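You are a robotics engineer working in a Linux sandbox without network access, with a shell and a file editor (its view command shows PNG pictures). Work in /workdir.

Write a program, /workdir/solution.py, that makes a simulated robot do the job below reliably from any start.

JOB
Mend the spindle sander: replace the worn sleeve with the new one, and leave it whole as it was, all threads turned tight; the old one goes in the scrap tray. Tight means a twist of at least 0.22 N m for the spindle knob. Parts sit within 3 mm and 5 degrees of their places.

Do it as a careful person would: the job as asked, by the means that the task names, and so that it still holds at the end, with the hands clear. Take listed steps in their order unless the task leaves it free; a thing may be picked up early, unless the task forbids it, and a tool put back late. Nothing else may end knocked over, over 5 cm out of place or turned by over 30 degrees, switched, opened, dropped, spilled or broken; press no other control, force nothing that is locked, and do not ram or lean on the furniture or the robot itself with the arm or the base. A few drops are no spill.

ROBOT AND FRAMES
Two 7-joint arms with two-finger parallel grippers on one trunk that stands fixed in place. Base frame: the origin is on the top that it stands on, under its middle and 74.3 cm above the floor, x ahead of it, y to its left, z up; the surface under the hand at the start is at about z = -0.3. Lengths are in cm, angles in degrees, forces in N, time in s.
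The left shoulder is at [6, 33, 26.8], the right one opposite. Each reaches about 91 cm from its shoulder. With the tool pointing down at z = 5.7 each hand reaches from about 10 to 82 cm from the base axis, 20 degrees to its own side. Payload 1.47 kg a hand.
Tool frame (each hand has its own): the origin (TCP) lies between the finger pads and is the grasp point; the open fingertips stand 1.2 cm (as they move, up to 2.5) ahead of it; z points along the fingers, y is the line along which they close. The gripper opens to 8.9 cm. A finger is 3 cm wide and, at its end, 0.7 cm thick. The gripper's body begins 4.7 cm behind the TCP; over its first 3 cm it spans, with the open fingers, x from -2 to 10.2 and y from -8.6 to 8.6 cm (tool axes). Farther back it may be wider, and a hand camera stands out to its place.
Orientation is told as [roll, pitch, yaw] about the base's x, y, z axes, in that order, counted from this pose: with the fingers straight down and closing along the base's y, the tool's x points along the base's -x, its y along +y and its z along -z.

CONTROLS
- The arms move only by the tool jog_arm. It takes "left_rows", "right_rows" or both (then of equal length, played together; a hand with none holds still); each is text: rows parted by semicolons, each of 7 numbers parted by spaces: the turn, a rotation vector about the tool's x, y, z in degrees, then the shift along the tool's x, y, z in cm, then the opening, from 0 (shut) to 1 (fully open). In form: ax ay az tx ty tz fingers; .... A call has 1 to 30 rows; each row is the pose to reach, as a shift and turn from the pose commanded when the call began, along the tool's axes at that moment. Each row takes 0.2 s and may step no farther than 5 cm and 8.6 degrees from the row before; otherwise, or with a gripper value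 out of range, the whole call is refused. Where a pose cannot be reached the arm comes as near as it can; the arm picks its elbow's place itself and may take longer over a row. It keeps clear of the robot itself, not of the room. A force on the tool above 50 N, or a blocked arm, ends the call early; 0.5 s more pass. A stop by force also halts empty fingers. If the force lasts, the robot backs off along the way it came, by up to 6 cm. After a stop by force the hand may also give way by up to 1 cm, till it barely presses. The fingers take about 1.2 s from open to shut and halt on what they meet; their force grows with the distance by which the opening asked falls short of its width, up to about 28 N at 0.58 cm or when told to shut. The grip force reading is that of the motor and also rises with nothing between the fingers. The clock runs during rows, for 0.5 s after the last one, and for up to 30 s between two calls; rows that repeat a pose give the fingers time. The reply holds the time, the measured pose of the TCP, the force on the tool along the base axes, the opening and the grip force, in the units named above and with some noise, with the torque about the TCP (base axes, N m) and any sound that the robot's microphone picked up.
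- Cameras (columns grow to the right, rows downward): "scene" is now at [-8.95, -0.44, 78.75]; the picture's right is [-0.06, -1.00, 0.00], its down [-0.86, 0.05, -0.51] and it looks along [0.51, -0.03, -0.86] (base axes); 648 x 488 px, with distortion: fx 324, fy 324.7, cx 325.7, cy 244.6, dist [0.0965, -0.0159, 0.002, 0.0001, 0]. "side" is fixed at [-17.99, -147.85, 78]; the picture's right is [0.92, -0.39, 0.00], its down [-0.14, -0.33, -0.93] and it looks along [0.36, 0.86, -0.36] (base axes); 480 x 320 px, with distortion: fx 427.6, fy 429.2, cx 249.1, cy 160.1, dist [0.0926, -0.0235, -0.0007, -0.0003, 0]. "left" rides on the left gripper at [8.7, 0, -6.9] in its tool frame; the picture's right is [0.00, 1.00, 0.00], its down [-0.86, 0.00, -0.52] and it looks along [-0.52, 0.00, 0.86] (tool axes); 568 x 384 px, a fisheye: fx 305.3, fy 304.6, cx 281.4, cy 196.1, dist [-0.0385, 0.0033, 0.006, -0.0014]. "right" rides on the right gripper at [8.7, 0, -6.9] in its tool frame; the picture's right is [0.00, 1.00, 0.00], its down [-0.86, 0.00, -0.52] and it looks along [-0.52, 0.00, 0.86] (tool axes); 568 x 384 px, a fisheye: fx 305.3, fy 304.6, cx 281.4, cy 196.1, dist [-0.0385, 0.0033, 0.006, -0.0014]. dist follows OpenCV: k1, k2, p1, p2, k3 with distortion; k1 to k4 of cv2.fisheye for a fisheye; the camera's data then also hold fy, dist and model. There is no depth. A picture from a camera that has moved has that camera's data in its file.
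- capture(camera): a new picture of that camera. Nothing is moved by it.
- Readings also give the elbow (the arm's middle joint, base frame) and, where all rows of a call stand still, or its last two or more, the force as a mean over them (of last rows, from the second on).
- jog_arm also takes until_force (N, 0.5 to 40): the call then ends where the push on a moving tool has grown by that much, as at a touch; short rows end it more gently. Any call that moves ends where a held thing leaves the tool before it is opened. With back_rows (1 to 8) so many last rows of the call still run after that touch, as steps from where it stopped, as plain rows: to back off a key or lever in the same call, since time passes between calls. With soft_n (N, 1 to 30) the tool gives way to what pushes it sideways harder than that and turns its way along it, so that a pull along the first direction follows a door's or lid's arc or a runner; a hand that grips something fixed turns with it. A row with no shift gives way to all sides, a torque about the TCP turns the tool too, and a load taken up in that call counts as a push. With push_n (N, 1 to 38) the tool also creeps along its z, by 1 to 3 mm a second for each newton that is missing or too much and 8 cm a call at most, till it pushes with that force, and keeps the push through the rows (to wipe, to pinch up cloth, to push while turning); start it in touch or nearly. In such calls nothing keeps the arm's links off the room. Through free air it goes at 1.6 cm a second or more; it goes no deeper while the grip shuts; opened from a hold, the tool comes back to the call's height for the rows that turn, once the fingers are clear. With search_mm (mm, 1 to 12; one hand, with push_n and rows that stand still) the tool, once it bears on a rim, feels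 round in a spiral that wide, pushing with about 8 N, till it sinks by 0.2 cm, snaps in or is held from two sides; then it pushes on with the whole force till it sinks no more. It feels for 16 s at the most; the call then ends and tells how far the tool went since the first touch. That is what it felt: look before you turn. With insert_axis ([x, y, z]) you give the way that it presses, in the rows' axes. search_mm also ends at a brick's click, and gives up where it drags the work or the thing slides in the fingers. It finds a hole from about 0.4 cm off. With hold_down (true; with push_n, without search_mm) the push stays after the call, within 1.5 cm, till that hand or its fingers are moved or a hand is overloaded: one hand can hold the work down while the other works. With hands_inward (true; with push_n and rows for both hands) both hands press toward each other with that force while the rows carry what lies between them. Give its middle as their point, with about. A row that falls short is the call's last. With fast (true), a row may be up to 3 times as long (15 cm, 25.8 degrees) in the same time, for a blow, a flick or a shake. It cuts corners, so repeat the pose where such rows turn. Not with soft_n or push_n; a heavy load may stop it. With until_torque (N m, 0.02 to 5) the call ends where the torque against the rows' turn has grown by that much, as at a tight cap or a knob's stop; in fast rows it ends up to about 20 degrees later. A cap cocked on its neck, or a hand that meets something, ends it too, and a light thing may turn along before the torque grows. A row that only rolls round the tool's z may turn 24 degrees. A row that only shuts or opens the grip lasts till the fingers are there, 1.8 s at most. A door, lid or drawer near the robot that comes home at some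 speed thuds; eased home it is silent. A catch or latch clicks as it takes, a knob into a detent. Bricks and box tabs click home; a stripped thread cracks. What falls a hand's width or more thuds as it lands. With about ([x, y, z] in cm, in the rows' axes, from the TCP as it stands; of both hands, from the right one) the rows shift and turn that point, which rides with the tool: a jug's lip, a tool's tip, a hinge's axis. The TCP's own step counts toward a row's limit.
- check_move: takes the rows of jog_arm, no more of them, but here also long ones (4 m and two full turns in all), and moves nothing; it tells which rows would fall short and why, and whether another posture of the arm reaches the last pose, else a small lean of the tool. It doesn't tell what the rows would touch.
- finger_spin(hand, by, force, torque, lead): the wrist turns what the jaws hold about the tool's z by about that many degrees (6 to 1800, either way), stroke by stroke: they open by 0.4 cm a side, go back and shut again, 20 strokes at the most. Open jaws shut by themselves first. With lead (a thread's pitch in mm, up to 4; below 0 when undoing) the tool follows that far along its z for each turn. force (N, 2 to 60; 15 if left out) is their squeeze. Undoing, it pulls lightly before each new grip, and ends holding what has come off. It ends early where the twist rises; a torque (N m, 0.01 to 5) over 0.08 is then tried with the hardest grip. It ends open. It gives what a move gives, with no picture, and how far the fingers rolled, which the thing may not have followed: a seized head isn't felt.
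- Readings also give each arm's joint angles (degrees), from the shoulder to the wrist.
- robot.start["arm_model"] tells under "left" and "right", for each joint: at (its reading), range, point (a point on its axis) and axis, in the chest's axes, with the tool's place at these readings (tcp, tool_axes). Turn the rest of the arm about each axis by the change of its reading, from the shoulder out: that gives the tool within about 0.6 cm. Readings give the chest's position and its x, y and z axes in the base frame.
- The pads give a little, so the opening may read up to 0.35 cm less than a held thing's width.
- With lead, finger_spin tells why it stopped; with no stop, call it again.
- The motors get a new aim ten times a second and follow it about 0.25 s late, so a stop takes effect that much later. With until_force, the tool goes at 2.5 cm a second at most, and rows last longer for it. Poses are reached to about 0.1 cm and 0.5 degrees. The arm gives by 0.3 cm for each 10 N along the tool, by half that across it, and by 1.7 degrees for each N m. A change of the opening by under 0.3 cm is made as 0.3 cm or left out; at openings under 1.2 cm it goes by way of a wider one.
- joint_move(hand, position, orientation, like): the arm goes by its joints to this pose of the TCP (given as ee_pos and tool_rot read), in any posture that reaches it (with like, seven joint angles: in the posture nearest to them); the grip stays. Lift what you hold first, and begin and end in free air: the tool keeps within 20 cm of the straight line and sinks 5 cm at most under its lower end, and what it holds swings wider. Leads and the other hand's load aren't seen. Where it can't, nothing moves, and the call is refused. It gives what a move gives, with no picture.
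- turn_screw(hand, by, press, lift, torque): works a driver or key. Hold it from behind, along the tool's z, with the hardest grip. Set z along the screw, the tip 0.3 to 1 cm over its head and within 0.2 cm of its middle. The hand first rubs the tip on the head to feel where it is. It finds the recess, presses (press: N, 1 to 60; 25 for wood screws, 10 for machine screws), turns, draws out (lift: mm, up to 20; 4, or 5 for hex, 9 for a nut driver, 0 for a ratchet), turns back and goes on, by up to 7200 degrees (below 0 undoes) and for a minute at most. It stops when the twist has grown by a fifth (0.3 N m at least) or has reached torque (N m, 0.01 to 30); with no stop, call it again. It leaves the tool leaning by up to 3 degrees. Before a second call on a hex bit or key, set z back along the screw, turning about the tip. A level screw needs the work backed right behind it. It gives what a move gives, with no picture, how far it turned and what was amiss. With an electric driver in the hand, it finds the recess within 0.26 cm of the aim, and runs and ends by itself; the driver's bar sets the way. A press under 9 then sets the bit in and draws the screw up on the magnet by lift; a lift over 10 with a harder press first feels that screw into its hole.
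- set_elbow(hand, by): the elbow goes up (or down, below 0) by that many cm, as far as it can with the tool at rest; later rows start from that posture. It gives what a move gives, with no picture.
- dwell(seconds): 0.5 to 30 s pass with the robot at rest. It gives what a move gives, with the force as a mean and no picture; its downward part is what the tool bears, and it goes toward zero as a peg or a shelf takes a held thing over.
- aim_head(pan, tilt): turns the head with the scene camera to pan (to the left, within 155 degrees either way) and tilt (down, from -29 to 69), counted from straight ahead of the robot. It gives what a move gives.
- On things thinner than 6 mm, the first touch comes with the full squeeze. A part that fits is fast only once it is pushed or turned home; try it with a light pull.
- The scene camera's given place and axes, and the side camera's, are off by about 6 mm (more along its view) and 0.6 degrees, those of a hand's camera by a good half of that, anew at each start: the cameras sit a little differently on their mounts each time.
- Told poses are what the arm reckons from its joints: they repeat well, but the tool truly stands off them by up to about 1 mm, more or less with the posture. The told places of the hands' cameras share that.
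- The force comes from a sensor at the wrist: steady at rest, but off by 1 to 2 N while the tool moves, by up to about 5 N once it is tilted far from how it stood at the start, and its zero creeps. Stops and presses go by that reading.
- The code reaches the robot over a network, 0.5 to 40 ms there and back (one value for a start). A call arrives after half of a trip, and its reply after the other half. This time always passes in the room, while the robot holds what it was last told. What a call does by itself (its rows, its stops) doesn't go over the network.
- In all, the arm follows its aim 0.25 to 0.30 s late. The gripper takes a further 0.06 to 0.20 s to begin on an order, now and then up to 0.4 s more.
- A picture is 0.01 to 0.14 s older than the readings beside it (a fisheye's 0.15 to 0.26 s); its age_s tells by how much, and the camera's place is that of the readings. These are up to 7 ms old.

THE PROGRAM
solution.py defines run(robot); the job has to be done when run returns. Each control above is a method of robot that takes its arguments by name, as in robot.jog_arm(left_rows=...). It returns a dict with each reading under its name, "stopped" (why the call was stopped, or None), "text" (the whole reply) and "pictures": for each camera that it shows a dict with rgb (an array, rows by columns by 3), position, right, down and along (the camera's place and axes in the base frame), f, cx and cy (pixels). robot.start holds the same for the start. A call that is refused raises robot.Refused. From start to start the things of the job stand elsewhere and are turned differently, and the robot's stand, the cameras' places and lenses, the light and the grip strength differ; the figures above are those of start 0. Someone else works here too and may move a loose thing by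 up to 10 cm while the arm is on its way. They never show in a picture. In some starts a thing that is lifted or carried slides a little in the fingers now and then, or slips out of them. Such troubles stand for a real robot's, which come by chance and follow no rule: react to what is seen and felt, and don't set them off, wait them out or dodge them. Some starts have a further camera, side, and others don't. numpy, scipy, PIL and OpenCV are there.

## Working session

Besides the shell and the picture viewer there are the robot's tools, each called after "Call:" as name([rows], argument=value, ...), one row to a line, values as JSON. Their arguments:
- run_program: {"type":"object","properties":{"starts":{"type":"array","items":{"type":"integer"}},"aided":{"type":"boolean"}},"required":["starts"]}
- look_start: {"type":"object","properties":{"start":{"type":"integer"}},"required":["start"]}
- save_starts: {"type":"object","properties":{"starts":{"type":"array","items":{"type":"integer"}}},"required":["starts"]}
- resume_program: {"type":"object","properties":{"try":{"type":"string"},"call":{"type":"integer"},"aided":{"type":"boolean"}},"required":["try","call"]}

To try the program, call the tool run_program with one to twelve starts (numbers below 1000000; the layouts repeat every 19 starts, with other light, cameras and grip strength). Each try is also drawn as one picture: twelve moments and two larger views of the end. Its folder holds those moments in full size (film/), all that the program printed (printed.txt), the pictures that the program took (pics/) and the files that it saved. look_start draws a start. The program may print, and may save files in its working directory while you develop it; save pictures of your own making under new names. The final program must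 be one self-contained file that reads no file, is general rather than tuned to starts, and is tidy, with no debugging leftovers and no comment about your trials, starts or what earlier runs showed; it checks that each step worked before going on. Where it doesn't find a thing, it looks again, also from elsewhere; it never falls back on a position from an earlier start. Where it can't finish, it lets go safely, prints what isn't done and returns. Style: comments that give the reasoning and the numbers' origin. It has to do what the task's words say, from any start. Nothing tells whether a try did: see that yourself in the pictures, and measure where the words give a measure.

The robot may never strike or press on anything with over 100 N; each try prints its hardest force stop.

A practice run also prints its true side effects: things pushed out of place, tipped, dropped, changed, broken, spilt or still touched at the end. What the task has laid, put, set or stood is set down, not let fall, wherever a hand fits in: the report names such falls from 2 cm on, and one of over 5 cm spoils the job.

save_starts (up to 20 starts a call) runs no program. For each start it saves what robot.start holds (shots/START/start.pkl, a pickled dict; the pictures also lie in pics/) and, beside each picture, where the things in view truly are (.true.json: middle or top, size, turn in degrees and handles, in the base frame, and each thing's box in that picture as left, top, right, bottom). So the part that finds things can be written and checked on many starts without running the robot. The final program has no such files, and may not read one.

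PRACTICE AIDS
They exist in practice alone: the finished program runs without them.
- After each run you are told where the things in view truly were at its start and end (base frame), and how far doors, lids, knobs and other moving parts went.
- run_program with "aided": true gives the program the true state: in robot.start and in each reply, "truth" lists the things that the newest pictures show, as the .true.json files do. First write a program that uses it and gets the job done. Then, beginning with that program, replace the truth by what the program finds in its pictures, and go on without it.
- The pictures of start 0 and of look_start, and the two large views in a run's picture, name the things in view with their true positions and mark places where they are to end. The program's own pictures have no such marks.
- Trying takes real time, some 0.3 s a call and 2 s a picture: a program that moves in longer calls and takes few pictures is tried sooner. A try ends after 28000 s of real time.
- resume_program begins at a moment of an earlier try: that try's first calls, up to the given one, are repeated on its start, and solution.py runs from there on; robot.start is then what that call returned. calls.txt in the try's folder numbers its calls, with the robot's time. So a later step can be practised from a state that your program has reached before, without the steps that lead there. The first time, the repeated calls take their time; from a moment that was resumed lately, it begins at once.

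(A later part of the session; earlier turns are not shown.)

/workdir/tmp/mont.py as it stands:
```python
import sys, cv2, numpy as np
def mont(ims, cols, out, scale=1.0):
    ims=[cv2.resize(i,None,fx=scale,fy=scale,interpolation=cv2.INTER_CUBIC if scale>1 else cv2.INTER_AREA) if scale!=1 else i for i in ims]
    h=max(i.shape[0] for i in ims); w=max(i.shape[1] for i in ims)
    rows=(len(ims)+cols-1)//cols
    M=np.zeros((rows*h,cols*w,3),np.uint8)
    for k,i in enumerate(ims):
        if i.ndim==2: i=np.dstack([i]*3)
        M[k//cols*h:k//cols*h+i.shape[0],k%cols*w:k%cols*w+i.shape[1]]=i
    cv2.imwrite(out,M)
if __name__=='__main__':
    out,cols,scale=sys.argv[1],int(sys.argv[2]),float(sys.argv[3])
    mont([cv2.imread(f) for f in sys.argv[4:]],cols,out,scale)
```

```bash
cd /workdir; cat dev/p1_vision.py
```

```text
"""Change the sleeve of a spindle sander.

The stack on the spindle is, from below: rubber drum with the sleeve round it, washer, star knob.
One hand unscrews the knob, lays knob and washer aside, stands the worn sleeve in the scrap tray,
slides the new one over the drum, puts washer and knob back and tightens the knob.

Every part is found by fitting its outline to pictures of the hand's camera: before it is gripped,
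again in the fingers, and once more after it is let go. Lengths are in cm, angles in degrees.
"""
from itertools import product

import cv2
import numpy as np
from scipy import ndimage
from scipy.optimize import least_squares
from scipy.spatial.transform import Rotation

# Sizes of the things, measured in pictures rectified to their planes. Heights are over the bench.
PLATE_HALF = np.array([8.8, 9.8])   # the sander's steel table, front to back and side to side
PLATE_TOP = 4.6
RING_R, RING_TOP = 3.55, 4.7        # the red throat ring round the spindle
DRUM_TOP = 12.2
STUD_TOP = 13.8
KNOB_TOP = 15.6
PITCH = 0.125                       # an M8 right-hand thread
TRAY_HALF = np.array([6.8, 6.3])
TRAY_FLOOR, TRAY_RIM = 0.4, 4.0
# The loose parts have their origin at half their height.
SLEEVE_R, BORE_R, SLEEVE_HALF = 2.04, 1.88, 3.8
WASHER_R, WASHER_HALF = 2.36, 0.45
KNOB_R, LOBE_DEPTH, HUB_R, BRASS_R, KNOB_HALF = 1.94, 0.52, 0.92, 0.575, 1.25
KNOB_HEAD = (0.1, 1.22)             # lower and upper edge of the lobed head

TALLEST = 28.0                      # nothing on the bench is higher; the leaflets stand 26.5
WALL = 33.0                         # room behind the spindle: it is bolted down 38 or more from the wall
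ROBOT_FRONT = 9.0                   # the trunk and the arms' feet stand behind this x
REACH = (20.5, 66.0)                # level distance from the shoulder at which a wrist works freely

# How far a pose may be off its guess: three shifts and three turns.
ON_FLOOR = (0.4, 0.4, 0.02, 0.01, 0.01, 8.0)    # base axes: what lies on a floor can only slide
ON_SPINDLE = (0.02, 0.02, 0.02, 0.01, 0.01, 8.0)
TUMBLED = (0.7, 0.7, 0.7, 12.0, 12.0, 12.0)
SLID = (0.3, 0.05, 0.3, 0.01, 1.0, 4.0)         # tool axes: what is held can move along the pads

UP = np.array([0.0, 0.0, 1.0])


def turn(axis, degrees):
    return Rotation.from_euler(axis, degrees, degrees=True).as_matrix()


def unit(v):
    return v / (np.linalg.norm(v, axis=-1, keepdims=True) + 1e-12)


def bearing(v):
    return np.degrees(np.arctan2(v[1], v[0]))


def heading(degrees):
    return np.array([np.cos(np.radians(degrees)), np.sin(np.radians(degrees)), 0.0])


def wrap(degrees, period=360.0):
    return (degrees + period / 2) % period - period / 2


def apart(a, b):
    """Level distance between two points."""
    return np.hypot(a[0] - b[0], a[1] - b[1])


def ramp(x, zero, one):
    return np.clip((x - zero) / (one - zero), 0.0, 1.0)


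# ------------------------------------------------------------------------------------ pictures

class View:
    """A picture with its camera. Colours are taken relative to the wood of the bench, which fills
    much of every picture and so cancels the camera's exposure and colour cast."""

    def __init__(self, picture, mount=np.zeros(6)):
        self.picture = picture
        self.set_mount(mount)
        rgb = picture["rgb"].astype(np.float32)
        log = np.log(cv2.GaussianBlur(rgb, (0, 0), 1.0) + 10)   # the 10 calms the grain in the dark
        tone = np.dstack([log[..., 0] - log[..., 1], log[..., 1] - log[..., 2], log.mean(axis=2)])
        woody = (np.abs(tone[..., 0] - 0.15) < 0.25) & (np.abs(tone[..., 1] - 0.38) < 0.24)
        woody &= tone[..., 2] > np.percentile(tone[..., 2], 45)
        wood = np.median(tone[woody], axis=0) if woody.sum() > 500 else np.array([0.1, 0.25, 4.9])
        self.red, self.yellow, self.light = np.moveaxis(tone - wood, 2, 0).astype(np.float32)
        self.colour = cv2.GaussianBlur(rgb, (0, 0), 0.6) / np.exp(wood[2], dtype=np.float32)
        self.hidden = np.zeros(rgb.shape[:2], np.float32)       # 1 where something known is in the way
        self.masks = {}

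    def set_mount(self, mount):
        """Correct the told camera pose by a shift and a rotation vector in the camera's axes."""
        told = np.column_stack([self.picture[k] for k in ("right", "down", "along")])
        self.eye = self.picture["position"] + told @ mount[:3]
        self.axes = told @ Rotation.from_rotvec(mount[3:], degrees=True).as_matrix()

    def project(self, points):
        pic, k = self.picture, self.picture["dist"]
        q = (points - self.eye) @ self.axes
        depth = np.maximum(q[..., 2], 1e-3)
        x, y = q[..., 0] / depth, q[..., 1] / depth
        r = np.hypot(x, y) + 1e-9
        if pic["model"] == "fisheye":
            t = np.arctan(r)
            scale = t * (1 + t * t * np.polyval(k[3::-1], t * t)) / r
            u, v = x * scale, y * scale
        else:
            r2 = np.minimum(r * r, 4.0)     # beyond the picture's corners the polynomial folds back
            scale = 1 + r2 * (k[0] + r2 * (k[1] + r2 * k[4]))
            u = x * scale + 2 * k[2] * x * y + k[3] * (r2 + 2 * x * x)
            v = y * scale + k[2] * (r2 + 2 * y * y) + 2 * k[3] * x * y
        return np.stack([pic["f"] * u + pic["cx"], pic["fy"] * v + pic["cy"]], axis=-1)

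    def sample(self, image, points, outside=0.0):
        """The image's values where the points appear."""
        pixels = np.moveaxis(self.project(points), -1, 0)[::-1]
        if image.ndim == 2:
            return ndimage.map_coordinates(image, pixels, order=1, cval=outside)
        return np.stack([ndimage.map_coordinates(image[..., c], pixels, order=1, mode="nearest")
                         for c in range(3)], axis=-1)

    def shows(self, points):
        return self.sample(self.hidden, points, outside=1.0) < 0.5

    def hide(self, corners):
        cv2.fillConvexPoly(self.hidden, cv2.convexHull(self.project(corners).astype(np.int32)), 1.0)
        self.masks = {}

    def mask(self, name):
        """How well each pixel has a material's colour, from 0 to 1. The ramps lie between these
        (red, yellow, light) tones: wood (0, 0, 0), paper (-0.05, -0.13, 0), steel (-0.11, -0.24, 0.2),
        ring (0.6, -0.2, -0.7), new sleeve (0.75, 0.15, -1.2), worn sleeve (0.05, -0.2, -0.4 to -1.4),
        knob (-0.12, -0.24, -0.5 to -1.7), brass (0.1, 0.7, any), tray (-0.55, -0.7, -0.3)."""
        if name not in self.masks:
            red, yellow, light = self.red, self.yellow, self.light
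            self.masks[name] = {
                "wood": lambda: (ramp(abs(red), 0.22, 0.14) * ramp(abs(yellow - 0.06), 0.14, 0.11)
                                 * ramp(light, -1.0, -0.8)),
                "steel": lambda: (ramp(yellow, -0.06, -0.17) * ramp(abs(red + 0.1), 0.25, 0.12)
                                  * ramp(light, -1.2, -0.8)),
                "ring": lambda: ramp(red, 0.2, 0.45) * ramp(yellow, 0.02, -0.08),
                "new": lambda: ramp(red, 0.3, 0.55) * ramp(yellow, -0.14, -0.04),
                "worn": lambda: (ramp(light, -0.1, -0.35) * ramp(red, -0.08, -0.01)
                                 * ramp(yellow - 0.2 * red, -0.06, -0.14) * ramp(red, 0.75, 0.6)),
                "knob": lambda: (ramp(light + 2 * yellow, -0.5, -0.85) * ramp(light, -0.1, -0.35)
                                 * ramp(abs(red + 0.1), 0.25, 0.12)),
                "brass": lambda: ramp(yellow, 0.05, 0.3) * ramp(red, 0.45, 0.3),
                "hollow": lambda: ramp(light, -0.3, -1.5),
                "tray": lambda: ramp(red + yellow, -0.55, -0.9),
            }[name]() * (1 - self.hidden)
        return self.masks[name]


# -------------------------------------------------------------------------------------- shapes

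# The mix of R, G and B that falls most surely from a material to what lies round it, and how much
# any change of colour counts: the washer mirrors its surroundings, the red sleeve stands in a red ring.
EDGE_MIX = {"ring": (1, -1, 0, 0), "new": (1, -1, 0, 0.4), "brass": (0.5, 0.5, -1, 0), "tray": (-1, 0, 1, 0),
            "worn": (-0.3, -0.4, -0.3, 0), "knob": (-0.6, -0.4, 0, 0), "hollow": (-0.4, -0.4, -0.2, 0),
            "steel": (0, 0, 0, 1)}


def circle(radius, count=48):
    angle = (np.arange(count) + 0.5) * 2 * np.pi / count
    radius = radius(angle) if callable(radius) else radius
    return np.column_stack([radius * np.cos(angle), radius * np.sin(angle), np.zeros(count)])


def rectangle(half, per_side=14):
    corners = np.array([[1, 1, 0], [-1, 1, 0], [-1, -1, 0], [1, -1, 0], [1, 1, 0]]) * [*half, 0]
    part = np.linspace(0.08, 0.92, per_side)[:, None]
    return np.vstack([a + part * (b - a) for a, b in zip(corners, corners[1:])])


def edge(points, along, outward, eye, material):
    """Edge points, each with the direction in which the eye sees across the edge, outward."""
    across = unit(np.cross(along, points - eye))
    across *= np.where(np.sum(across * outward, axis=1) < 0, -1, 1)[:, None]
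    return points, across, np.full(len(points), material, dtype=object)


def only(edges, keep):
    return tuple(column[keep] for column in edges)


def joined(edges):
    return tuple(np.concatenate(column) for column in zip(*edges))


def tangents(loop):
    return unit(np.roll(loop, -1, axis=0) - np.roll(loop, 1, axis=0))


def face(loop, z, eye, material):
    along = tangents(loop)
    return edge(loop + z * UP, along, np.cross(along, UP), eye, material)


def prism(loop, low, high, eye, material, rims):
    """The edges of an upright prism. rims(end seen, wall seen) picks the stretches of its rims."""
    along = tangents(loop)
    outward = np.cross(along, UP)
    facing = np.sum(outward * (eye - loop), axis=1)
    edges = []
    for z, normal in ((low, -UP), (high, UP)):
        keep = rims((eye - z * UP) @ normal > 0, facing > 0)
        away = np.where(facing[:, None] > 0, normal, outward)
        edges.append(edge(loop[keep] + z * UP, along[keep], away[keep], eye, material))
    count = max(1, int((high - low) / 0.45))
    levels = (low + (np.arange(count) + 0.5) * (high - low) / count)[:, None] * UP
    for i in np.flatnonzero(facing * np.roll(facing, 1) < 0):
        share = facing[i] / (facing[i] - facing[i - 1])
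        edges.append(edge(loop[i] + share * (loop[i - 1] - loop[i]) + levels, UP, outward[i], eye, material))
    return edges


def sleeve_shape(material):
    """The outer wall as far as it is seen, and the dark bore behind the near half of the pale rim."""
    def shape(eye):
        edges = prism(circle(SLEEVE_R), -SLEEVE_HALF, SLEEVE_HALF, eye, material, lambda end, wall: wall)
        if abs(eye[2]) - SLEEVE_HALF > 0.25 * np.linalg.norm(eye):
            bore = face(circle(BORE_R), np.copysign(SLEEVE_HALF, eye[2]), eye, "hollow")
            edges.append(only(bore, bore[0][:, :2] @ unit(eye[:2]) > -0.6))
        return edges
    return shape


def washer_shape(eye):
    return prism(circle(WASHER_R, 64), -WASHER_HALF, WASHER_HALF, eye, "steel", np.logical_or)


def lobes(angle):
    return KNOB_R - LOBE_DEPTH * (1 - np.cos(5 * angle)) / 2


def knob_shape(eye):
    """Outline of the five-lobed head on its hub (a lobe points along x), and the brass insert."""
    edges = joined(prism(circle(lobes, 60), *KNOB_HEAD, eye, "knob", np.logical_xor)
                   + prism(circle(HUB_R, 24), -KNOB_HALF, KNOB_HEAD[0], eye, "knob", np.logical_xor))
    # Black on black shows nothing: keep an edge only if the ray just outside it misses the knob.
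    points, across, _ = edges
    ray = (points + 0.1 * across)[:, None] + np.linspace(-3, 3, 25)[:, None] * unit(points - eye)[:, None]
    x, y, z = np.moveaxis(ray, 2, 0)
    hit = (abs(z) < KNOB_HALF) & (np.hypot(x, y) < np.where(z > KNOB_HEAD[0], lobes(np.arctan2(y, x)), HUB_R))
    brass = [face(circle(BRASS_R, 24), KNOB_HALF, eye, "brass")] if unit(eye)[2] > 0.35 else []
    return [only(edges, ~hit.any(axis=1))] + brass


def ring_edge(eye):
    """The red ring as far as the stack doesn't cover it. The sander's origin is on the bench."""
    ring = face(circle(RING_R, 72), RING_TOP, eye, "ring")
    at_washer = ring[0] + (eye - ring[0]) * (DRUM_TOP - RING_TOP) / (eye[2] - RING_TOP)
    return only(ring, (np.hypot(*at_washer[:, :2].T) > WASHER_R + 0.4) & (ring[0][:, :2] @ unit(eye[:2]) > -1.5))


def sander_shape(eye):
    return [ring_edge(eye), face(rectangle(PLATE_HALF), PLATE_TOP, eye, "steel")]


def spindle_marks(eye):
    """Two sharp circles on the spindle's axis, 11 cm apart in height."""
    return [ring_edge(eye), face(circle(BRASS_R, 36), KNOB_TOP, eye, "brass")]


def tray_shape(eye):
    return prism(rectangle(TRAY_HALF), 0.0, TRAY_RIM, eye, "tray", np.logical_xor)[:2]


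# ------------------------------------------------------------------------------------- fitting

def outline(view, shape, rot, pos):
    """A shape's edges in its own axes, as this view would see them."""
    return joined(shape((view.eye - pos) @ rot))


def best_pose(views, shape, poses, shifts, band):
    """Of all poses, each with all shifts, the one that best has the shape's colour just inside
    its outline (by band) and not just outside. Returns the score, from 0 to 1, and the pose."""
    best = (-np.inf, None, None)
    for rot, pos in poses:
        total, seen, count = np.zeros(len(shifts)), np.zeros(len(shifts)), 0
        for view in views:
            points, across, material = outline(view, shape, rot, pos)
            points, across = points @ rot.T + pos + shifts[:, None], across @ rot.T
            count += len(material)
            for name in set(material):
                at, step = points[:, material == name], band * across[material == name]
                shown = view.shows(at + step) & view.shows(at - step)
                fall = view.sample(view.mask(name), at - step) - view.sample(view.mask(name), at + step)
                if name == "steel":     # steel on steel shows only as a step in brightness
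                    jump = view.sample(view.light, at - step) - view.sample(view.light, at + step)
                    fall = np.maximum(fall, ramp(abs(jump), 0.05, 0.25))
                total += (fall * shown).sum(axis=1)
                seen += shown.sum(axis=1)
        score = total / np.maximum(seen, 0.6 * count)
        if score.max() > best[0]:
            best = (score.max(), rot, pos + shifts[score.argmax()])
    return best


def grid(reach, step, first=(1, 0, 0), second=(0, 1, 0)):
    steps = np.arange(-round(reach / step), round(reach / step) + 1) * step
    return (steps[:, None, None] * np.array(first) + steps[:, None] * np.array(second)).reshape(-1, 3)


def trace(view, shape, rot, pos, reach):
    """Seek the picture's edge across each edge point. Gives the points that have one, the planes
    through the camera in which they lie (in its axes), and how many points were in sight."""
    points, across, material = outline(view, shape, rot, pos)
    at, across = points @ rot.T + pos, across @ rot.T
    pixel = np.linalg.norm(at - view.eye, axis=1, keepdims=True) / view.picture["f"]
    half = int(max(2 * reach / pixel.mean(), 4)) + 2
    offsets = np.arange(-half, half + 1) * 0.5                  # in pixels
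    along = unit(np.cross(across, at - view.eye)) * pixel
    lines = at[:, None] + offsets[:, None] * (across * pixel)[:, None]
    profile = np.mean([view.sample(view.colour, lines + s * along[:, None]) for s in (-1.2, 0, 1.2)], axis=0)
    fall = profile[:, :-4] - profile[:, 4:]
    mix = np.array([EDGE_MIX[name] for name in material], float)[:, None]
    change = np.hypot(fall.mean(axis=2), 1.5 * (fall[..., 0] - fall[..., 2]))
    strength = np.maximum(np.sum(fall * mix[..., :3], axis=2), change * mix[..., 3])
    peak = strength[:, 1:-1].argmax(axis=1) + 1
    before, top, after = (strength[np.arange(len(peak)), peak + s] for s in (-1, 0, 1))
    offset = offsets[peak + 2] + 0.25 * (before - after) / np.minimum(before - 2 * top + after, -1e-9)
    shown = view.shows(at + 2 * pixel * across) & view.shows(at - 2 * pixel * across)
    # Grain makes steps of about 1 % of the wood's brightness; an edge has to stand out from that.
    good = shown & (top > 0.025) & (top >= before) & (top >= after)
    planes = unit(np.cross(along, at + offset[:, None] * pixel * across - view.eye)) @ view.axes
    return points[good], planes[good], max(shown.sum(), 0.5 * len(shown))


def fit(views, shape, pose_of, spread, reaches=(0.3, 0.15, 0.08)):
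    """Refine pose_of(x) from x = 0 until the outline lies on the pictures' edges; spread says how
    far each unknown is expected from 0. Returns x and the share of the outline that is confirmed."""
    def misses(x):
        rot, pos = pose_of(x)
        return np.concatenate([
            np.sum(unit(points @ rot.T + pos - view.eye) @ view.axes * planes, axis=1) * view.picture["f"]
            for view, (points, planes, _) in zip(views, traces)])

    def cost(x):
        miss = misses(x)    # in pixels; Cauchy's loss lets stray edges count for little
        return np.concatenate([np.sign(miss) * np.sqrt(np.log1p((miss / 0.7) ** 2)), x / spread])

    x = np.zeros(len(spread))
    for reach in reaches:
        traces = [trace(view, shape, *pose_of(x), reach) for view in views]
        x = least_squares(cost, x, x_scale=spread, xtol=1e-4, ftol=1e-5).x
    return x, np.sum(abs(misses(x)) < 1.2) / sum(count for _, _, count in traces)


def refine(views, shape, rot, pos, spread, frame=np.eye(3), reaches=(0.3, 0.15, 0.08)):
    """Fit a pose; spread holds three shifts and three turns in the given frame's axes."""
    def pose_of(x):
        return Rotation.from_rotvec(frame @ x[3:], degrees=True).as_matrix() @ rot, pos + frame @ x[:3]

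    x, support = fit(views, shape, pose_of, np.array(spread), reaches)
    return (support, *pose_of(x))


def spots(view, material, z, size, middle, reach):
    """Places on the level z, within reach of middle, that have a patch of the material about
    size across with little of it round about; the likeliest first."""
    step = 0.5
    places = grid(reach + size, step) + [middle[0], middle[1], z]
    side = int(np.sqrt(len(places)))
    plan = view.sample(view.mask(material), places).reshape(side, side)
    width = size / step
    score = cv2.GaussianBlur(plan, (0, 0), 0.25 * width) - cv2.GaussianBlur(plan, (0, 0), 0.6 * width)
    peaks = np.flatnonzero((score == ndimage.maximum_filter(score, int(width))) & (score > 0.1))
    peaks = [i for i in peaks[np.argsort(-score.ravel()[peaks])] if apart(places[i], middle) <= reach]
    return [places[i] for i in peaks[:12]]
```

```bash
cd /workdir; cat dev/p3_hand.py; cat dev/harness.py; cat dev/x2.py; cat dev/build.sh; cat tmp/ev.sh; cat tmp/after.py
```

```text
# --------------------------------------------------------------------------------------- hands

FULL_OPENING = 8.88
TOUCH = 2.5             # N; just over the 2 N by which the force reading is off while the tool moves
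LEANS = (-30.0, 45.0)   # the hand can lean so far at the bench: toward its camera, and away from it


class Trouble(Exception):
    """A step went otherwise than planned. It may work when begun afresh."""


def attitude(yaw, lean):
    """The tool's axes: fingers down, tipped about their closing line (the camera rises), turned."""
    return turn("z", yaw) @ turn("y", lean) @ np.diag([-1.0, 1.0, -1.0])


def raised(pose, by):
    """Poses are (x, y, z, yaw, lean). The yaw isn't wrapped, as it stands for the wrist's angle."""
    return pose + [0, 0, by, 0, 0]


def line(start, end, step):
    """Poses from after start to end, at most step and 7.5 degrees (of the 8.6 allowed) apart."""
    count = np.ceil(max(np.linalg.norm((end - start)[:3]) / step, np.linalg.norm((end - start)[3:]) / 7.5, 1))
    return np.linspace(start, end, int(count) + 1)[1:]


def placed(points, pose):
    return points @ attitude(*pose[3:]).T + pose[:3]


def fingertip(opening):
    """How far the fingertips stand ahead of the TCP: they swing out on an arc as they shut."""
    return np.interp(opening, [0, 3, 4.7, 6, 7.2, 8.9], [2.43, 2.38, 2.2, 2.0, 1.72, 1.2])


def hull(opening):
    """Points on the outside of fingers, links, body, camera and wrist, in the tool's axes."""
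    half, tip = opening / 2, fingertip(opening)
    profile = [(half + 0.7, tip), (half + 1.8, -0.8), (half + 3.2, -2.5), (8.6, -4.7), (4.0, -4.7)]
    fingers = [(x, side * y, z) for x in (-1.5, 0, 1.5) for side in (-1, 1) for y, z in profile]
    camera = [(x, y, -4.7) for x in (4, 6, 8, 10.2) for y in (-2, 0, 2)]
    return np.vstack([fingers, camera, solid(*[(circle(5.0, 12), z) for z in (-9, -14, -19, -24)])])


def open_for(part, pose):
    return min(part.width(pose[3]) + 1.5, FULL_OPENING)


class Hand:
    def __init__(self, robot, side):
        self.robot, self.side = robot, side
        self.sign = 1 if side == "left" else -1
        self.shoulder = np.add(robot.start["arm_model"][side]["point"][0], robot.start["chest position"])
        self.mount = np.zeros(6)                # correction of the camera's told pose
        self.spindle = None                     # where this arm finds the spindle
        self.load = None                        # the part in the fingers,
        self.load_rot = self.load_pos = None    # and its pose in the tool's axes
        self.read(robot.start)
        self.asked = self.opening
        self.aim = self.aim_rot = None          # the commanded pose, which rows count from
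        self.take_up_pose()

    def read(self, reply):
        def value(name):
            return np.array(reply[f"{self.side}_{name}"])

        self.pos, self.opening, self.moment = value("ee_pos"), float(value("opening")), value("moment")
        self.rot = turn("xyz", value("tool_rot")) @ attitude(0, 0)
        self.swing = value("joint angles")[2]                   # near 0 with the elbow up
        self.wrist = self.sign * value("joint angles")[6]       # rises with the yaw, within +-175

    def take_up_pose(self):
        """Go on from the measured pose, as the robot does after a stop."""
        wrist_yaw = bearing(self.pos - self.shoulder) + 180 + self.wrist
        yaw = wrist_yaw + wrap(bearing(self.rot[:, 1]) - 90 - wrist_yaw)
        lean = np.degrees(np.arcsin(self.rot[2, 0]))
        self.aim, self.aim_rot = np.array([*self.pos, yaw, lean if abs(lean) > 2 else 0]), self.rot

    def holds(self):
        """Empty fingers would have gone on to the opening asked."""
        return self.load is not None and self.opening > max(self.asked + 0.08, self.load.across - 0.7)

    def load_body(self):
        return self.load.body @ self.load_rot.T + self.load_pos

    def body(self, pose, opening):
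        """Points on the empty hand at a pose. The wrist's housing bulges by 13 cm, except outward."""
        ring = placed(circle(13.0, 16) - 27 * UP, pose)
        bulge = ring[apart(ring.T, self.shoulder) < apart(ring.mean(axis=0), self.shoulder) + 5]
        return np.vstack([placed(hull(opening), pose), bulge])

    def foot(self):
        """The middle of the load's lower end."""
        axis = self.rot @ self.load_rot[:, 2]
        return self.pos + self.rot @ self.load_pos - np.copysign(self.load.half, axis[2]) * axis

    def jog(self, rows, end, **options):
        """Play rows that lead to the pose end. True if a touch that was asked for stopped them."""
        text = ";".join(" ".join(f"{v:.4f}" for v in (*row, min(self.asked / FULL_OPENING, 1))) for row in rows)
        reply = self.robot.jog_arm(**{f"{self.side}_rows": text}, **options)
        self.read(reply)
        self.aim, self.aim_rot = np.array(end, float), attitude(*end[3:])
        stopped = reply["stopped"] or ""
        touched = stopped and "until_force" in options
        if touched or "push_n" in options:      # such moves are upright, and end at the height felt
            self.aim[2] = self.pos[2]
        strayed = (np.linalg.norm(self.pos - self.aim[:3]) > 0.8
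                   or Rotation.from_matrix(self.aim_rot.T @ self.rot).magnitude() > np.radians(4))
        cut_short = strayed or (stopped and not touched)
        if cut_short:
            self.take_up_pose()
        if self.load and not self.holds():
            lost, self.load = self.load, None
            lost.pos, lost.seated = self.pos.copy(), False
            raise Trouble(f"the {lost.name} is no longer in the fingers")
        if cut_short and "push_n" not in options:
            raise Trouble(f"the {self.side} hand didn't get where it was sent. {stopped}")
        return bool(stopped)

    def rows(self, poses):
        """Rows from the commanded pose. Past half a turn the rotation vector has to keep growing."""
        rows = [np.zeros(6)]
        for pose in poses:
            short = Rotation.from_matrix(self.aim_rot.T @ attitude(*pose[3:])).as_rotvec(degrees=True)
            rotation = min(short, short - 360 * unit(short), key=lambda v: np.linalg.norm(v - rows[-1][:3]))
            rows.append(np.concatenate([rotation, (pose[:3] - self.aim[:3]) @ self.aim_rot]))
        return rows[1:]

    def follow(self, poses, **options):
        if not np.allclose(self.aim_rot, attitude(*self.aim[3:])):      # first straighten up after a stop
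            poses = np.vstack([self.aim, poses])
        for chunk in np.array_split(poses, np.ceil(len(poses) / 20)):
            if self.jog(self.rows(chunk), chunk[-1], **options):
                return True
        return False

    def move(self, pose, step=2.5, **options):
        return self.follow(line(self.aim, pose, step), **options)

    def lower(self, pose, step, force=TOUCH):
        """Go on to a pose until something is met; True if it was."""
        return self.move(pose, step, until_force=force)

    def arc(self, pose):
        """The level way to a pose round the shoulder, so that it stays within reach."""
        ends = [(apart(p, self.shoulder), bearing(p[:3] - self.shoulder), *p[3:]) for p in (self.aim, pose)]
        count = np.ceil(max(apart(pose, self.aim) / 2.5, np.linalg.norm(pose[3:] - self.aim[3:]) / 7.5, 1))
        return np.array([[*(self.shoulder + radius * heading(angle))[:2], self.aim[2], yaw, lean]
                         for radius, angle, yaw, lean in np.linspace(*ends, int(count) + 1)[1:]])

    def fingers(self, opening):
        self.asked = opening
        self.jog([[0] * 6], self.aim)

    def release(self):
        part, self.load = self.load, None
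        if part:
            part.rot, part.pos = self.rot @ self.load_rot, self.pos + self.rot @ self.load_pos
        self.fingers(min(self.opening + 1.4, FULL_OPENING))

    def spin(self, centre, degrees, step, lead=0.0, **options):
        """Turn about the upright through centre, clockwise from above, sinking by lead a turn."""
        angles = np.linspace(0, degrees, int(np.ceil(abs(degrees) / step)) + 1)[1:]
        about = (centre - self.aim[:3]) * [1, 1, 0] @ self.aim_rot
        end = self.aim + [0, 0, -lead * degrees / 360, -degrees, 0]
        end[:3] += self.aim_rot @ about - attitude(*end[3:]) @ about
        return self.jog([[0, 0, a, 0, 0, lead * a / 360] for a in angles], end, about=about.tolist(), **options)

    def wind_to(self, pose):
        """Turn the open hand back for a new stroke; a row that only rolls may turn 24 degrees."""
        degrees = self.aim[3] - pose[3]
        angles = np.linspace(0, degrees, int(abs(degrees) / 23) + 2)[1:]
        self.jog([[0, 0, a, 0, 0, 0] for a in angles], [*self.aim[:3], *pose[3:]])
        self.trim_aim()
        self.move(pose)

    def raise_elbow(self):
        self.read(self.robot.set_elbow(hand=self.side, by=30))
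        self.take_up_pose()

    def trim_aim(self):
        """Rows are relative, so the reckoned aim drifts. A free arm stands within 0.6 mm of the true one."""
        self.aim[:3] = self.pos + np.clip(self.aim[:3] - self.pos, -0.06, 0.06)

    def workable_yaw(self, pos, yaw):
        """The same yaw, give or take full turns, at which the wrist is nearest its middle at pos."""
        middle = bearing(pos - self.shoulder) + 180
        return middle + wrap(yaw - middle)

    def may_reach(self, pose):
        """A rough test. The wrist is 25 cm behind the TCP; its angle is known within 25 degrees.
        Fingers that point outward would line up with the forearm, and the elbow would swing down;
        beyond the other shoulder the arm would lie low across the bench."""
        wrist = placed(-25 * UP, pose)
        return (max(REACH[0], apart(pose, self.shoulder) - 4) < apart(wrist, self.shoulder) < REACH[1]
                and abs(pose[3] - bearing(wrist - self.shoulder) - 180) < 150 and self.sign * pose[1] > -30)

    def reaches(self, pose):
        """Ask the robot whether it can come down on a pose from above."""
        way = self.arc(pose)
        way[:, 2] = max(pose[2], KNOB_TOP + 8)
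        way = np.vstack([way[::-4][::-1], np.linspace(way[-1], pose, 4)[1:]])
        text = ";".join(" ".join(f"{v:.3f}" for v in (*row, 0.7)) for row in self.rows(way))
        return self.robot.check_move(**{f"{self.side}_rows": text})["text"].startswith("every row is in reach")

    def look(self):
        self.read(self.robot.dwell(seconds=0.5))    # the picture is up to 0.26 s older than its pose
        self.trim_aim()
        view = View(self.robot.capture(camera=self.side)["pictures"][self.side], self.mount)
        tip = fingertip(self.opening) + 0.1
        for side in (-1, 1):    # each finger, then its links, as (distance from the pad, z)
            for profile in ([(-0.1, tip), (0.9, tip), (-0.1, -2), (1.6, -2)],
                            [(0.3, -0.8), (1.8, -0.8), (0.3, -5), (5, -5)]):
                corners = [(x, side * (self.opening / 2 + y), z) for x in (-1.7, 1.7) for y, z in profile]
                view.hide(self.pos + corners @ self.rot.T)
        return view




# ---- practice harness (not part of the final program)
import pickle as _pk, time as _tm, traceback as _tb
_f=open('log.txt','w'); _p=print; _TR={}; _PICS=[]; _JOB=[]
def log(*a): _p(*a,file=_f,flush=True)
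def print(*a): log('PRINT',*a); _p(*[str(x).replace('Trouble: the ','').replace(' is no longer',' not')[:70] for x in a])
def _r(x,n=2): return np.round(x,n).tolist()
class _Proxy:
    def __init__(s,r): s.r=r; s.start=r.start; s.Refused=r.Refused; s.n=0
    def __getattr__(s,name):
        fn=getattr(s.r,name)
        def call(**k):
            assert s.n<1300,'too many calls'
            s.n+=1; r=fn(**k); side=k.get('hand') or ('right' if 'right_rows' in k else 'left')
            for t in r.get('truth') or []:
                if 'centre' in t: _TR[t['name']]=t
            if name=='capture':
                p=dict(r['pictures'][k['camera']]); p['rgb']=cv2.imencode('.png',p['rgb'])[1]; h=_JOB[0].hand
                _PICS.append(dict(n=s.n,cam=k['camera'],pic=p,p=h.pos,R=h.rot,o=h.opening,mount=h.mount,truth=r.get('truth'),load=h.load and h.load.name,bz=_JOB[0].bench.z,sander=(_JOB[0].bench.sander.rot,_JOB[0].bench.sander.pos),tray=(_JOB[0].bench.tray.rot,_JOB[0].bench.tray.pos))); log(f'    {s.n} pic#{len(_PICS)-1}',k['camera'])
            elif name=='check_move':
                if not r['text'].startswith('every'): log(f'    {s.n} check',side,r['text'][:160].replace('\n',' '))
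            elif name!='dwell':
                o={a:b for a,b in k.items() if 'rows' not in a and a!='about'}
                x=[l for l in r['text'].split('\n') if not l.startswith(('left','right','chest','head','time_s','stopped'))]
                log(f"    {s.n} {name[:3]} {side[0]} {o or ''} t={r['time_s']} p={_r(r[side+'_ee_pos'])} r={_r(r[side+'_tool_rot'])} f={_r(r[side+'_contact_force'])} mz={r[side+'_moment'][2]} o={r[side+'_opening']} g={r[side+'_grip_force']} q3,7={r[side+'_joint angles'][2]:.0f},{r[side+'_joint angles'][6]:.0f} {(r['stopped'] or '')[:110]} {x or ''}")
            return r
        return call
_N={'knob':'spindle knob','washer':'drum washer','sander':'drum washer'}
def _true(t):
    e=_TR.get(_N.get(t.name,t.name))
    if not e: return None
    p=np.array(e['centre'],float)
    if t.name=='knob' and e['tilt']<5: p-=0.14*heading(e['yaw'])
    return p,e['tilt']
def _err(t,pos):
    q=_true(t); return '' if q is None or pos is None else f'err={_r(pos-q[0])} truetilt={q[1]}'
def _wrap(cls,name,after=None,before=False):
    fn=getattr(cls,name)
    def w(s,*a,**k):
        if before: log(name,*[getattr(x,'name','') for x in a])
        r=fn(s,*a,**k)
        if after: log('  '+name,after(s,r,*a))
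        return r
    setattr(cls,name,w)
for _n in ('survey','take_off','scrap','put_on','fasten','pick','set_down','slip_on','unscrew','screw_down','start_thread','find','draw_off'): _wrap(Job,_n,before=True)
_SUP=[]; _refine=refine
def refine(*a,**k):
    r=_refine(*a,**k); _SUP.append(r[0]); return r
_M=[]; _match=Bench.match
def _m(*a):
    r=_match(*a); _M.append(r[0]); return r
Bench.match=staticmethod(_m)
def _pop(L):
    r=_r(sorted(L)[::-1][:3]),len(L); L.clear(); _SUP.clear(); return r
def _tilt(R): return round(float(np.degrees(np.arccos(np.clip(R[2,2],-1,1)))),1)
_wrap(Job,'sight',lambda s,r,t,*a:f'{t.name} {r} match={_pop(_M)} pos={t.pos is not None and _r(t.pos)} tilt={_tilt(t.rot)} {_err(t,t.pos)}')
_wrap(Job,'examine',lambda s,r,t,p:f'{t.name} {r} at {_r(p,0)} match={_pop(_M)} '+(f'pos={_r(t.pos,1)} tilt={_tilt(t.rot)} ' if r else '')+_err(t,t.pos if r else p))
_wrap(Job,'locate',lambda s,r,t:f'{t.name} seated={t.seated} sup={_pop(_SUP)} z={t.pos[2]-s.bench.z-t.half:.2f} yaw={bearing(t.rot[:,0]):.0f}')
_wrap(Job,'check_load',lambda s,r:f'{s.hand.load.name} sup={_pop(_SUP)} in={_r(s.hand.load_pos)} tilt={_tilt(s.hand.rot@s.hand.load_rot)} foot={_r(s.hand.foot()-s.bench.over_spindle(0))} {_err(s.hand.load,s.hand.pos+s.hand.rot@s.hand.load_pos)}')
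_wrap(Job,'grip',lambda s,r,t:f'{t.name} sup={_pop(_SUP)} in={_r(s.hand.load_pos)}')
_wrap(Job,'choose',lambda s,r,*a:f'{s.hand.side} {r is not None and _r(r,1)}')
_wrap(Job,'calibrate',lambda s,r,*a:f'{_r(s.bench.sander.pos)} mount={_r(s.hand.mount)} {_err(s.bench.sander,s.bench.over_spindle(12.65))}')
_wrap(Job,'run_down',lambda s,r:f'{r} foot={s.hand.foot()[2]-s.bench.z:.2f}')
_wrap(Job,'draw_tight',lambda s,r:r)
_init=Job.__init__
def _i(s,r): _init(s,r); _JOB[:]=[s]
Job.__init__=_i
_run=run
_FAULT=[]
def run(robot):
    try: _run(_Proxy(robot))
    except Exception: log(_tb.format_exc()); _p('CRASH',_tb.format_exc()[-100:])
    finally: _pk.dump(_PICS,open('log.pkl','wb')); np.save('heights.npy',_JOB[0].bench.heights()); log('cpu',_tm.process_time())
import random
_RNG=random.Random(); _CNT={}; _PLAN={'knob':(.6,2),'washer':(.4,1),'new sleeve':(1,1),'worn sleeve':(1,1)}
_travel=Job.travel
def _tv(s,pose):
    h=s.hand
    if h.load and _RNG.random()<_PLAN[h.load.name][0] and _CNT.get(h.load.name,0)<_PLAN[h.load.name][1]:
        _CNT[h.load.name]=_CNT.get(h.load.name,0)+1
        def fol(poses,**o):
            del h.follow
            k=max(1,int(len(poses)*_RNG.uniform(.1,1))); h.follow(poses[:k])
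            part,asked=h.load,h.asked; log('DROP',part.name,_r(h.foot()-s.bench.over_spindle(0),1)); h.load=None; h.asked=h.opening+0.9
            h.follow(np.vstack([poses[k-1:k+3]])); h.load=part; h.fingers(asked); log('DROP failed'); h.follow(poses[-1:])
        h.follow=fol
    return _travel(s,pose)
Job.travel=_tv
#!/bin/bash
# build.sh [extra files appended]
cd /workdir; cat dev/p1_vision.py dev/p2_world.py dev/p3_hand.py dev/p4_job.py > dev/sol.py
cat dev/sol.py "$@" > solution.py
#!/bin/bash
for f in /workdir/runs/$1_start${2:-*}/log.txt; do echo "== $f"; awk '/^DROP/{f=1} /^(slip_on)/{f=0} /PRINT|Traceback|Error/{print;next} f && /^DROP|  sight.*True|  examine|  choose|  grip|  locate .*True/' $f | grep -v "no longer in the f" | sed 's/match=//; s/truetilt/tt/; s/, /,/g; s/PRINT //; s/\.0\([],]\)/\1/g; s/ pos=\[[^]]*\]//; s/ sleeve//' | cut -c1-120 | uniq | head -${3:-40}; done
# pictures following given log patterns: after.py run:pattern:k ...
import sys,re; sys.path.insert(0,'dev')
from data import *
ims=[]
for a in sys.argv[1:]:
    run,pat,k=a.split(':'); T=open(f'runs/{run}/log.txt').read(); i=int(re.findall(r'pic#(\d+)',T[T.index(pat):])[int(k)])
    L=pickle.load(open(f'runs/{run}/log.pkl','rb')); ims.append(cv2.resize(cv2.imdecode(L[i]['pic']['rgb'],1)[...,::-1],(568,384))); print(run,i,end='; ')
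mont(ims,min(3,len(ims)),'tmp/m.png',0.85)
```

```bash
cd /workdir; tmp/ev.sh 030 0 30; tmp/ev.sh 030 3 30;  tmp/ev.sh 030 9 30; cat dev/data.py; cat dev/tv.py
```

```text
== /workdir/runs/030_start0/log.txt
DROP knob [11.5,11.8,14.8]
  examine knob False at [45,7,4] ([0.06,0.06,0.03],7) err=[-6.4,-26.67,3.12] tt=56
  examine knob False at [43,6,-0] ([0.05,0.04,0.03],7) err=[-8.4,-27.67,-1.48] tt=56
  examine knob True at [51,33,-0] ([0.83,0.83,0.3],7) tilt=55.7 err=[-0.03,-0.16,0.02] tt=56
  locate washer seated=True sup=([],0) z=12.20 yaw=0
  choose left [34,0.5,13.5,270,0]
  grip washer sup=([],0) in=[-0.02,0.02,1.1]
  choose left [49,19,1.3,210,0]
  sight washer True ([0.85],1) tilt=0.0 err=[-0.02,0,0.08] tt=0
  sight scrap tray True ([0.46],1) tilt=0.0 err=[-0,-0.13,-2.02] tt=0
  locate worn seated=True sup=([],0) z=4.60 yaw=0
  choose right [34,0.5,11.3,270,0]
  grip worn sup=([],0) in=[0.01,-0,3.2]
  choose right [33.7,-21.6,7.2,270,0]
DROP worn [0.5,-20,14.8]
  sight scrap tray True ([0.46],1) tilt=0.0 err=[0.08,-0.12,-2.02] tt=0
  examine worn False at [32,-20,-0] ([0.14,0.08,0.07],4) err=[1.68,-0.24,-4.23] tt=57
  examine worn True at [28,-20,-0] ([0.45,0.14,0.07],4) tilt=56.0 err=[-0.08,-0.07,0.11] tt=57
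  choose right [28.7,-19.5,6.3,359.5,0]
  grip worn sup=([0.48],1) in=[-1.6,-0.03,2.31]
  choose right [16.8,-1.9,6.6,314.5,45]
  examine worn False at [31,-0,4] ([0.05,0.02,0.01],4) err=[13.52,1.87,0.77] tt=0
  examine worn False at [42,-4,4] ([0.02,0.02,0.01],4) err=[25.02,-2.13,0.77] tt=0
  examine worn False at [46,-6,-0] ([0.02,0.02,0.01],4) err=[29.02,-4.13,-3.83] tt=0
  examine worn False at [34,38,-0] ([0.06,0.02,0.02],4) err=[16.52,40.37,-3.83] tt=0
  examine worn False at [44,-13,-0] ([0.03,0.02,0.02],4) err=[27.02,-10.63,-3.78] tt=0
  examine worn False at [29,39,-0] ([0.03,0.02,0.02],4) err=[12.02,41.37,-3.78] tt=0
  examine worn False at [19,-2,-0] ([0.01,0.01,0],4) err=[1.52,0.37,-3.78] tt=0
  examine worn False at [11,38,-0] ([0.01,0,0],4) err=[-5.98,39.87,-3.78] tt=0
  examine worn False at [36,4,4] ([0.02,0.01,0.01],4) err=[18.52,5.87,0.82] tt=0
== /workdir/runs/030_start3/log.txt
DROP knob [12.2,11.4,14.8]
  examine knob False at [35,8,-1] ([0,0,0],7) err=[-16.02,-27.51,-1.36] tt=57
  examine knob False at [35,-0,-1] ([0.09,0.08,0.07],7) err=[-15.52,-35.51,-1.36] tt=57
  examine knob False at [55,4,-1] ([0,0,0],7) err=[4.48,-31.51,-1.36] tt=57
  examine knob False at [37,-6,4] ([0.16,0.14,0.13],7) err=[-14.02,-41.51,3.24] tt=57
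  examine knob False at [23,22,-1] ([0.04,0.04,0.04],7) err=[-27.52,-13.01,-1.36] tt=57
  examine knob True at [50,34,-1] ([0.84,0.84,0.33],7) tilt=57.5 err=[0.02,0.08,0.18] tt=57
  locate washer seated=True sup=([],0) z=12.20 yaw=0
  choose left [26.3,0.5,13.2,270,0]
  grip washer sup=([],0) in=[0.05,-0.01,1.13]
  choose left [41,16,1,165,0]
  sight washer True ([0.83],1) tilt=0.0 err=[0.02,0.03,0] tt=0
  sight scrap tray True ([0.71],1) tilt=0.0 err=[0.04,-0.18,-1.97] tt=0
  locate worn seated=True sup=([],0) z=4.60 yaw=0
  choose right [26.3,0.5,11,240,0]
  grip worn sup=([],0) in=[0.05,0.02,3.22]
  choose right [27.7,-21.6,6.9,225,0]
DROP worn [2.2,-20,17.2]
  sight scrap tray True ([0.68],1) tilt=0.0 err=[0.05,-0.18,-1.97] tt=0
  examine worn False at [27,-21,-1] ([0.27,0.11,0.06],4) err=[1.15,-0.99,-2.48] tt=90
  examine worn False at [25,-3,4] ([0.02,0.02,0.02],4) err=[-0.35,17.01,2.12] tt=90
  examine worn False at [24,3,4] ([0.06,0.04,0.02],4) err=[-1.35,22.51,2.12] tt=90
  examine worn False at [32,-52,-1] ([0,0,0],4) err=[6.15,-31.99,-2.48] tt=90
  examine worn False at [38,-9,-1] ([0.04,0.03,0.02],4) err=[12.65,10.51,-2.48] tt=90
  examine worn False at [49,4,-1] ([0.01,0.01,0],4) err=[23.15,23.51,-2.48] tt=90
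  examine worn False at [51,-1,-1] ([0.01,0.01,0],4) err=[25.65,18.51,-2.48] tt=90
  examine worn False at [12,-51,-1] ([0,0,0],4) err=[-13.35,-30.99,-2.48] tt=90
  examine worn False at [46,-48,-1] ([0,0,0],4) err=[20.65,-27.99,-2.48] tt=90
  examine worn False at [28,3,4] ([0.06,0.04,0.04],4) err=[2.65,23.01,2.12] tt=90
  examine worn False at [36,-5,4] ([0.05,0.03,0.03],4) err=[10.15,14.51,2.12] tt=90
== /workdir/runs/030_start9/log.txt
DROP knob [1.2,1.1,14.8]
  examine knob False at [24,24,-0] ([0.06,0.05,0.05],7) err=[3.76,-22.84,-1.35] tt=57
  examine knob False at [55,38,-0] ([0.28,0.19,0.13],7) err=[34.26,-8.84,-1.35] tt=57
  examine knob False at [41,-12,-0] ([0.22,0.13,0.09],7) err=[20.76,-59.34,-1.35] tt=57
  examine knob False at [13,27,-0] ([0.13,0.09,0.09],7) err=[-7.74,-19.84,-1.35] tt=57
  examine knob False at [13,36,-0] ([0.1,0.08,0.08],7) err=[-7.24,-10.84,-1.35] tt=57
  examine knob False at [26,21,-0] ([0.1,0.07,0.06],7) err=[5.76,-26.34,-1.35] tt=57
  examine knob False at [14,32,-0] ([0.23,0.21,0.18],7) err=[-6.24,-15.34,-1.35] tt=57
  examine knob False at [36,9,-0] ([0.08,0.04,0.02],7) err=[15.76,-37.84,-1.35] tt=57
  examine knob False at [35,-1,-0] ([-0,-0,-0.01],7) err=[14.26,-47.84,-1.35] tt=57
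  examine knob True at [21,46,-0] ([0.93,0.91,0.5],7) tilt=57.6 err=[-0.16,-0.09,0.13] tt=57
  locate washer seated=True sup=([],0) z=12.20 yaw=0
  choose left [26.7,4.8,13.3,180,0]
  grip washer sup=([],0) in=[-0.02,0.06,1.05]
  choose left [38,23.1,1.1,180,0]
  sight washer True ([0.81],1) tilt=0.0 err=[-0.11,0.09,0.01] tt=0
  sight scrap tray True ([0.45],1) tilt=0.0 err=[0.23,0.18,-2.01] tt=0
  locate worn seated=True sup=([],0) z=4.60 yaw=0
  choose right [26.7,4.8,11.2,195,0]
  grip worn sup=([],0) in=[-0.01,-0.06,3.19]
  choose right [24.4,-16.9,6.9,195,0]
DROP worn [-1.5,-19.6,14.8]
  sight scrap tray True ([0.45],1) tilt=0.0 err=[0.23,-0.09,-2.01] tt=0
  examine worn False at [27,-18,-0] ([0.27,0.07,0.06],4) err=[0.03,1.4,-2.51] tt=90
  examine worn False at [25,2,4] ([0,0,0],4) err=[-1.97,21.4,2.09] tt=90
  examine worn False at [23,6,4] ([0.03,0.02,0.02],4) err=[-3.97,25.4,2.09] tt=90
  examine worn False at [35,5,4] ([0.06,0.04,0.03],4) err=[8.03,24.4,2.09] tt=90
  examine worn False at [42,0,-0] ([0.06,0.01,0.01],4) err=[15.03,19.4,-2.51] tt=90
  examine worn False at [56,14,-0] ([0,0,0],4) err=[29.53,32.9,-2.51] tt=90
  examine worn False at [27,-22,-0] ([0.29,0.07,0.05],4) err=[0.53,-2.6,-2.51] tt=90
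import pickle,glob,cv2,numpy as np,sys
sys.path.insert(0,'/workdir/tmp')
from mont import mont
def runs(pat='01[14]'): return sorted(glob.glob(f'/workdir/runs/{pat}_start*/log.pkl'))
def load(f):
    L=pickle.load(open(f,'rb'))
    for e in L:
        if 'pic' in e: e['pic']['rgb']=cv2.imdecode(e['pic']['rgb'],1)
        e['T']={t['name']:t for t in e.get('truth') or [] if 'centre' in t}
    return L
def proj(pic,P):
    A=np.array([pic['right'],pic['down'],pic['along']]); q=(np.asarray(P,float)-pic['position'])@A.T
    x,y=q[...,0]/q[...,2],q[...,1]/q[...,2]; k=pic['dist']; r=np.hypot(x,y)+1e-9
    if pic['model']=='fisheye':
        t=np.arctan(r); s=t*(1+k[0]*t**2+k[1]*t**4+k[2]*t**6+k[3]*t**8)/r; x,y=x*s,y*s
    else:
        s=1+k[0]*r**2+k[1]*r**4; x,y=x*s+2*k[2]*x*y+k[3]*(r*r+2*x*x),y*s+k[2]*(r*r+2*y*y)+2*k[3]*x*y
    return np.stack([pic['f']*x+pic['cx'],pic['fy']*y+pic['cy']],-1)
def rect(pic,c,z,half,n):
    g=np.linspace(-half,half,n); X,Y=np.meshgrid(c[0]-g,c[1]-g,indexing='ij')
    uv=proj(pic,np.stack([X,Y,X*0+z],-1)).astype(np.float32)
    return cv2.remap(pic['rgb'],uv[...,0],uv[...,1],cv2.INTER_CUBIC)
import sys; sys.path.insert(0,'/workdir/dev'); sys.path.insert(0,'/workdir/tmp')
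from data import *
import sol,time
from sol import *
CAL=pickle.load(open('/workdir/tmp/cal.pkl','rb'))
def mk(e,m):
    if e['cam']=='scene': return View(e['pic'])
    v=View(e['pic'],m); tip=fingertip(e['o'])+.1
    for side in (-1, 1):
        for profile in ([(-0.1, tip), (0.9, tip), (-0.1, -2), (1.6, -2)],[(0.3, -0.8), (1.8, -0.8), (0.3, -5), (5, -5)]):
            v.hide(e['p'] + [(x, side * (e['o'] / 2 + y), z) for x in (-1.7, 1.7) for y, z in profile] @ e['R'].T)
    return v
def truepose(e,n):
    t=e['T'][n]; p=np.array(t['centre'],float)
    if n=='spindle knob' and t['tilt']<5: p-=0.14*heading(t['yaw'])
    return turn('z',t['yaw']),p
def draw(v,shape,rot,pos,half=3.2,n=260):
    P,A,M=outline(v,shape,rot,pos); uv=v.project(P@rot.T+pos); c=v.project(pos); h=half*305/np.linalg.norm(pos-v.eye); s=n/(2*h)
    im=cv2.warpAffine(v.picture['rgb'],np.array([[s,0,n/2-s*c[0]],[0,s,n/2-s*c[1]]]),(n,n),flags=cv2.INTER_CUBIC)
    im=(255*(im/255.)**0.6).astype(np.uint8)[...,::-1].copy()
    for q in (uv-c)*s+n/2:
        if 0<q[0]<n-1 and 0<q[1]<n-1: im[int(round(q[1])),int(round(q[0]))]=(0,255,0); im[int(round(q[1])),int(round(q[0]))-1]=(0,255,0)
    return im
def hmap(h): return cv2.resize(cv2.applyColorMap((np.clip(h/28,0,1)*255).astype(np.uint8)[::-1,::-1],cv2.COLORMAP_TURBO),None,fx=3,fy=3,interpolation=cv2.INTER_NEAREST)
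```

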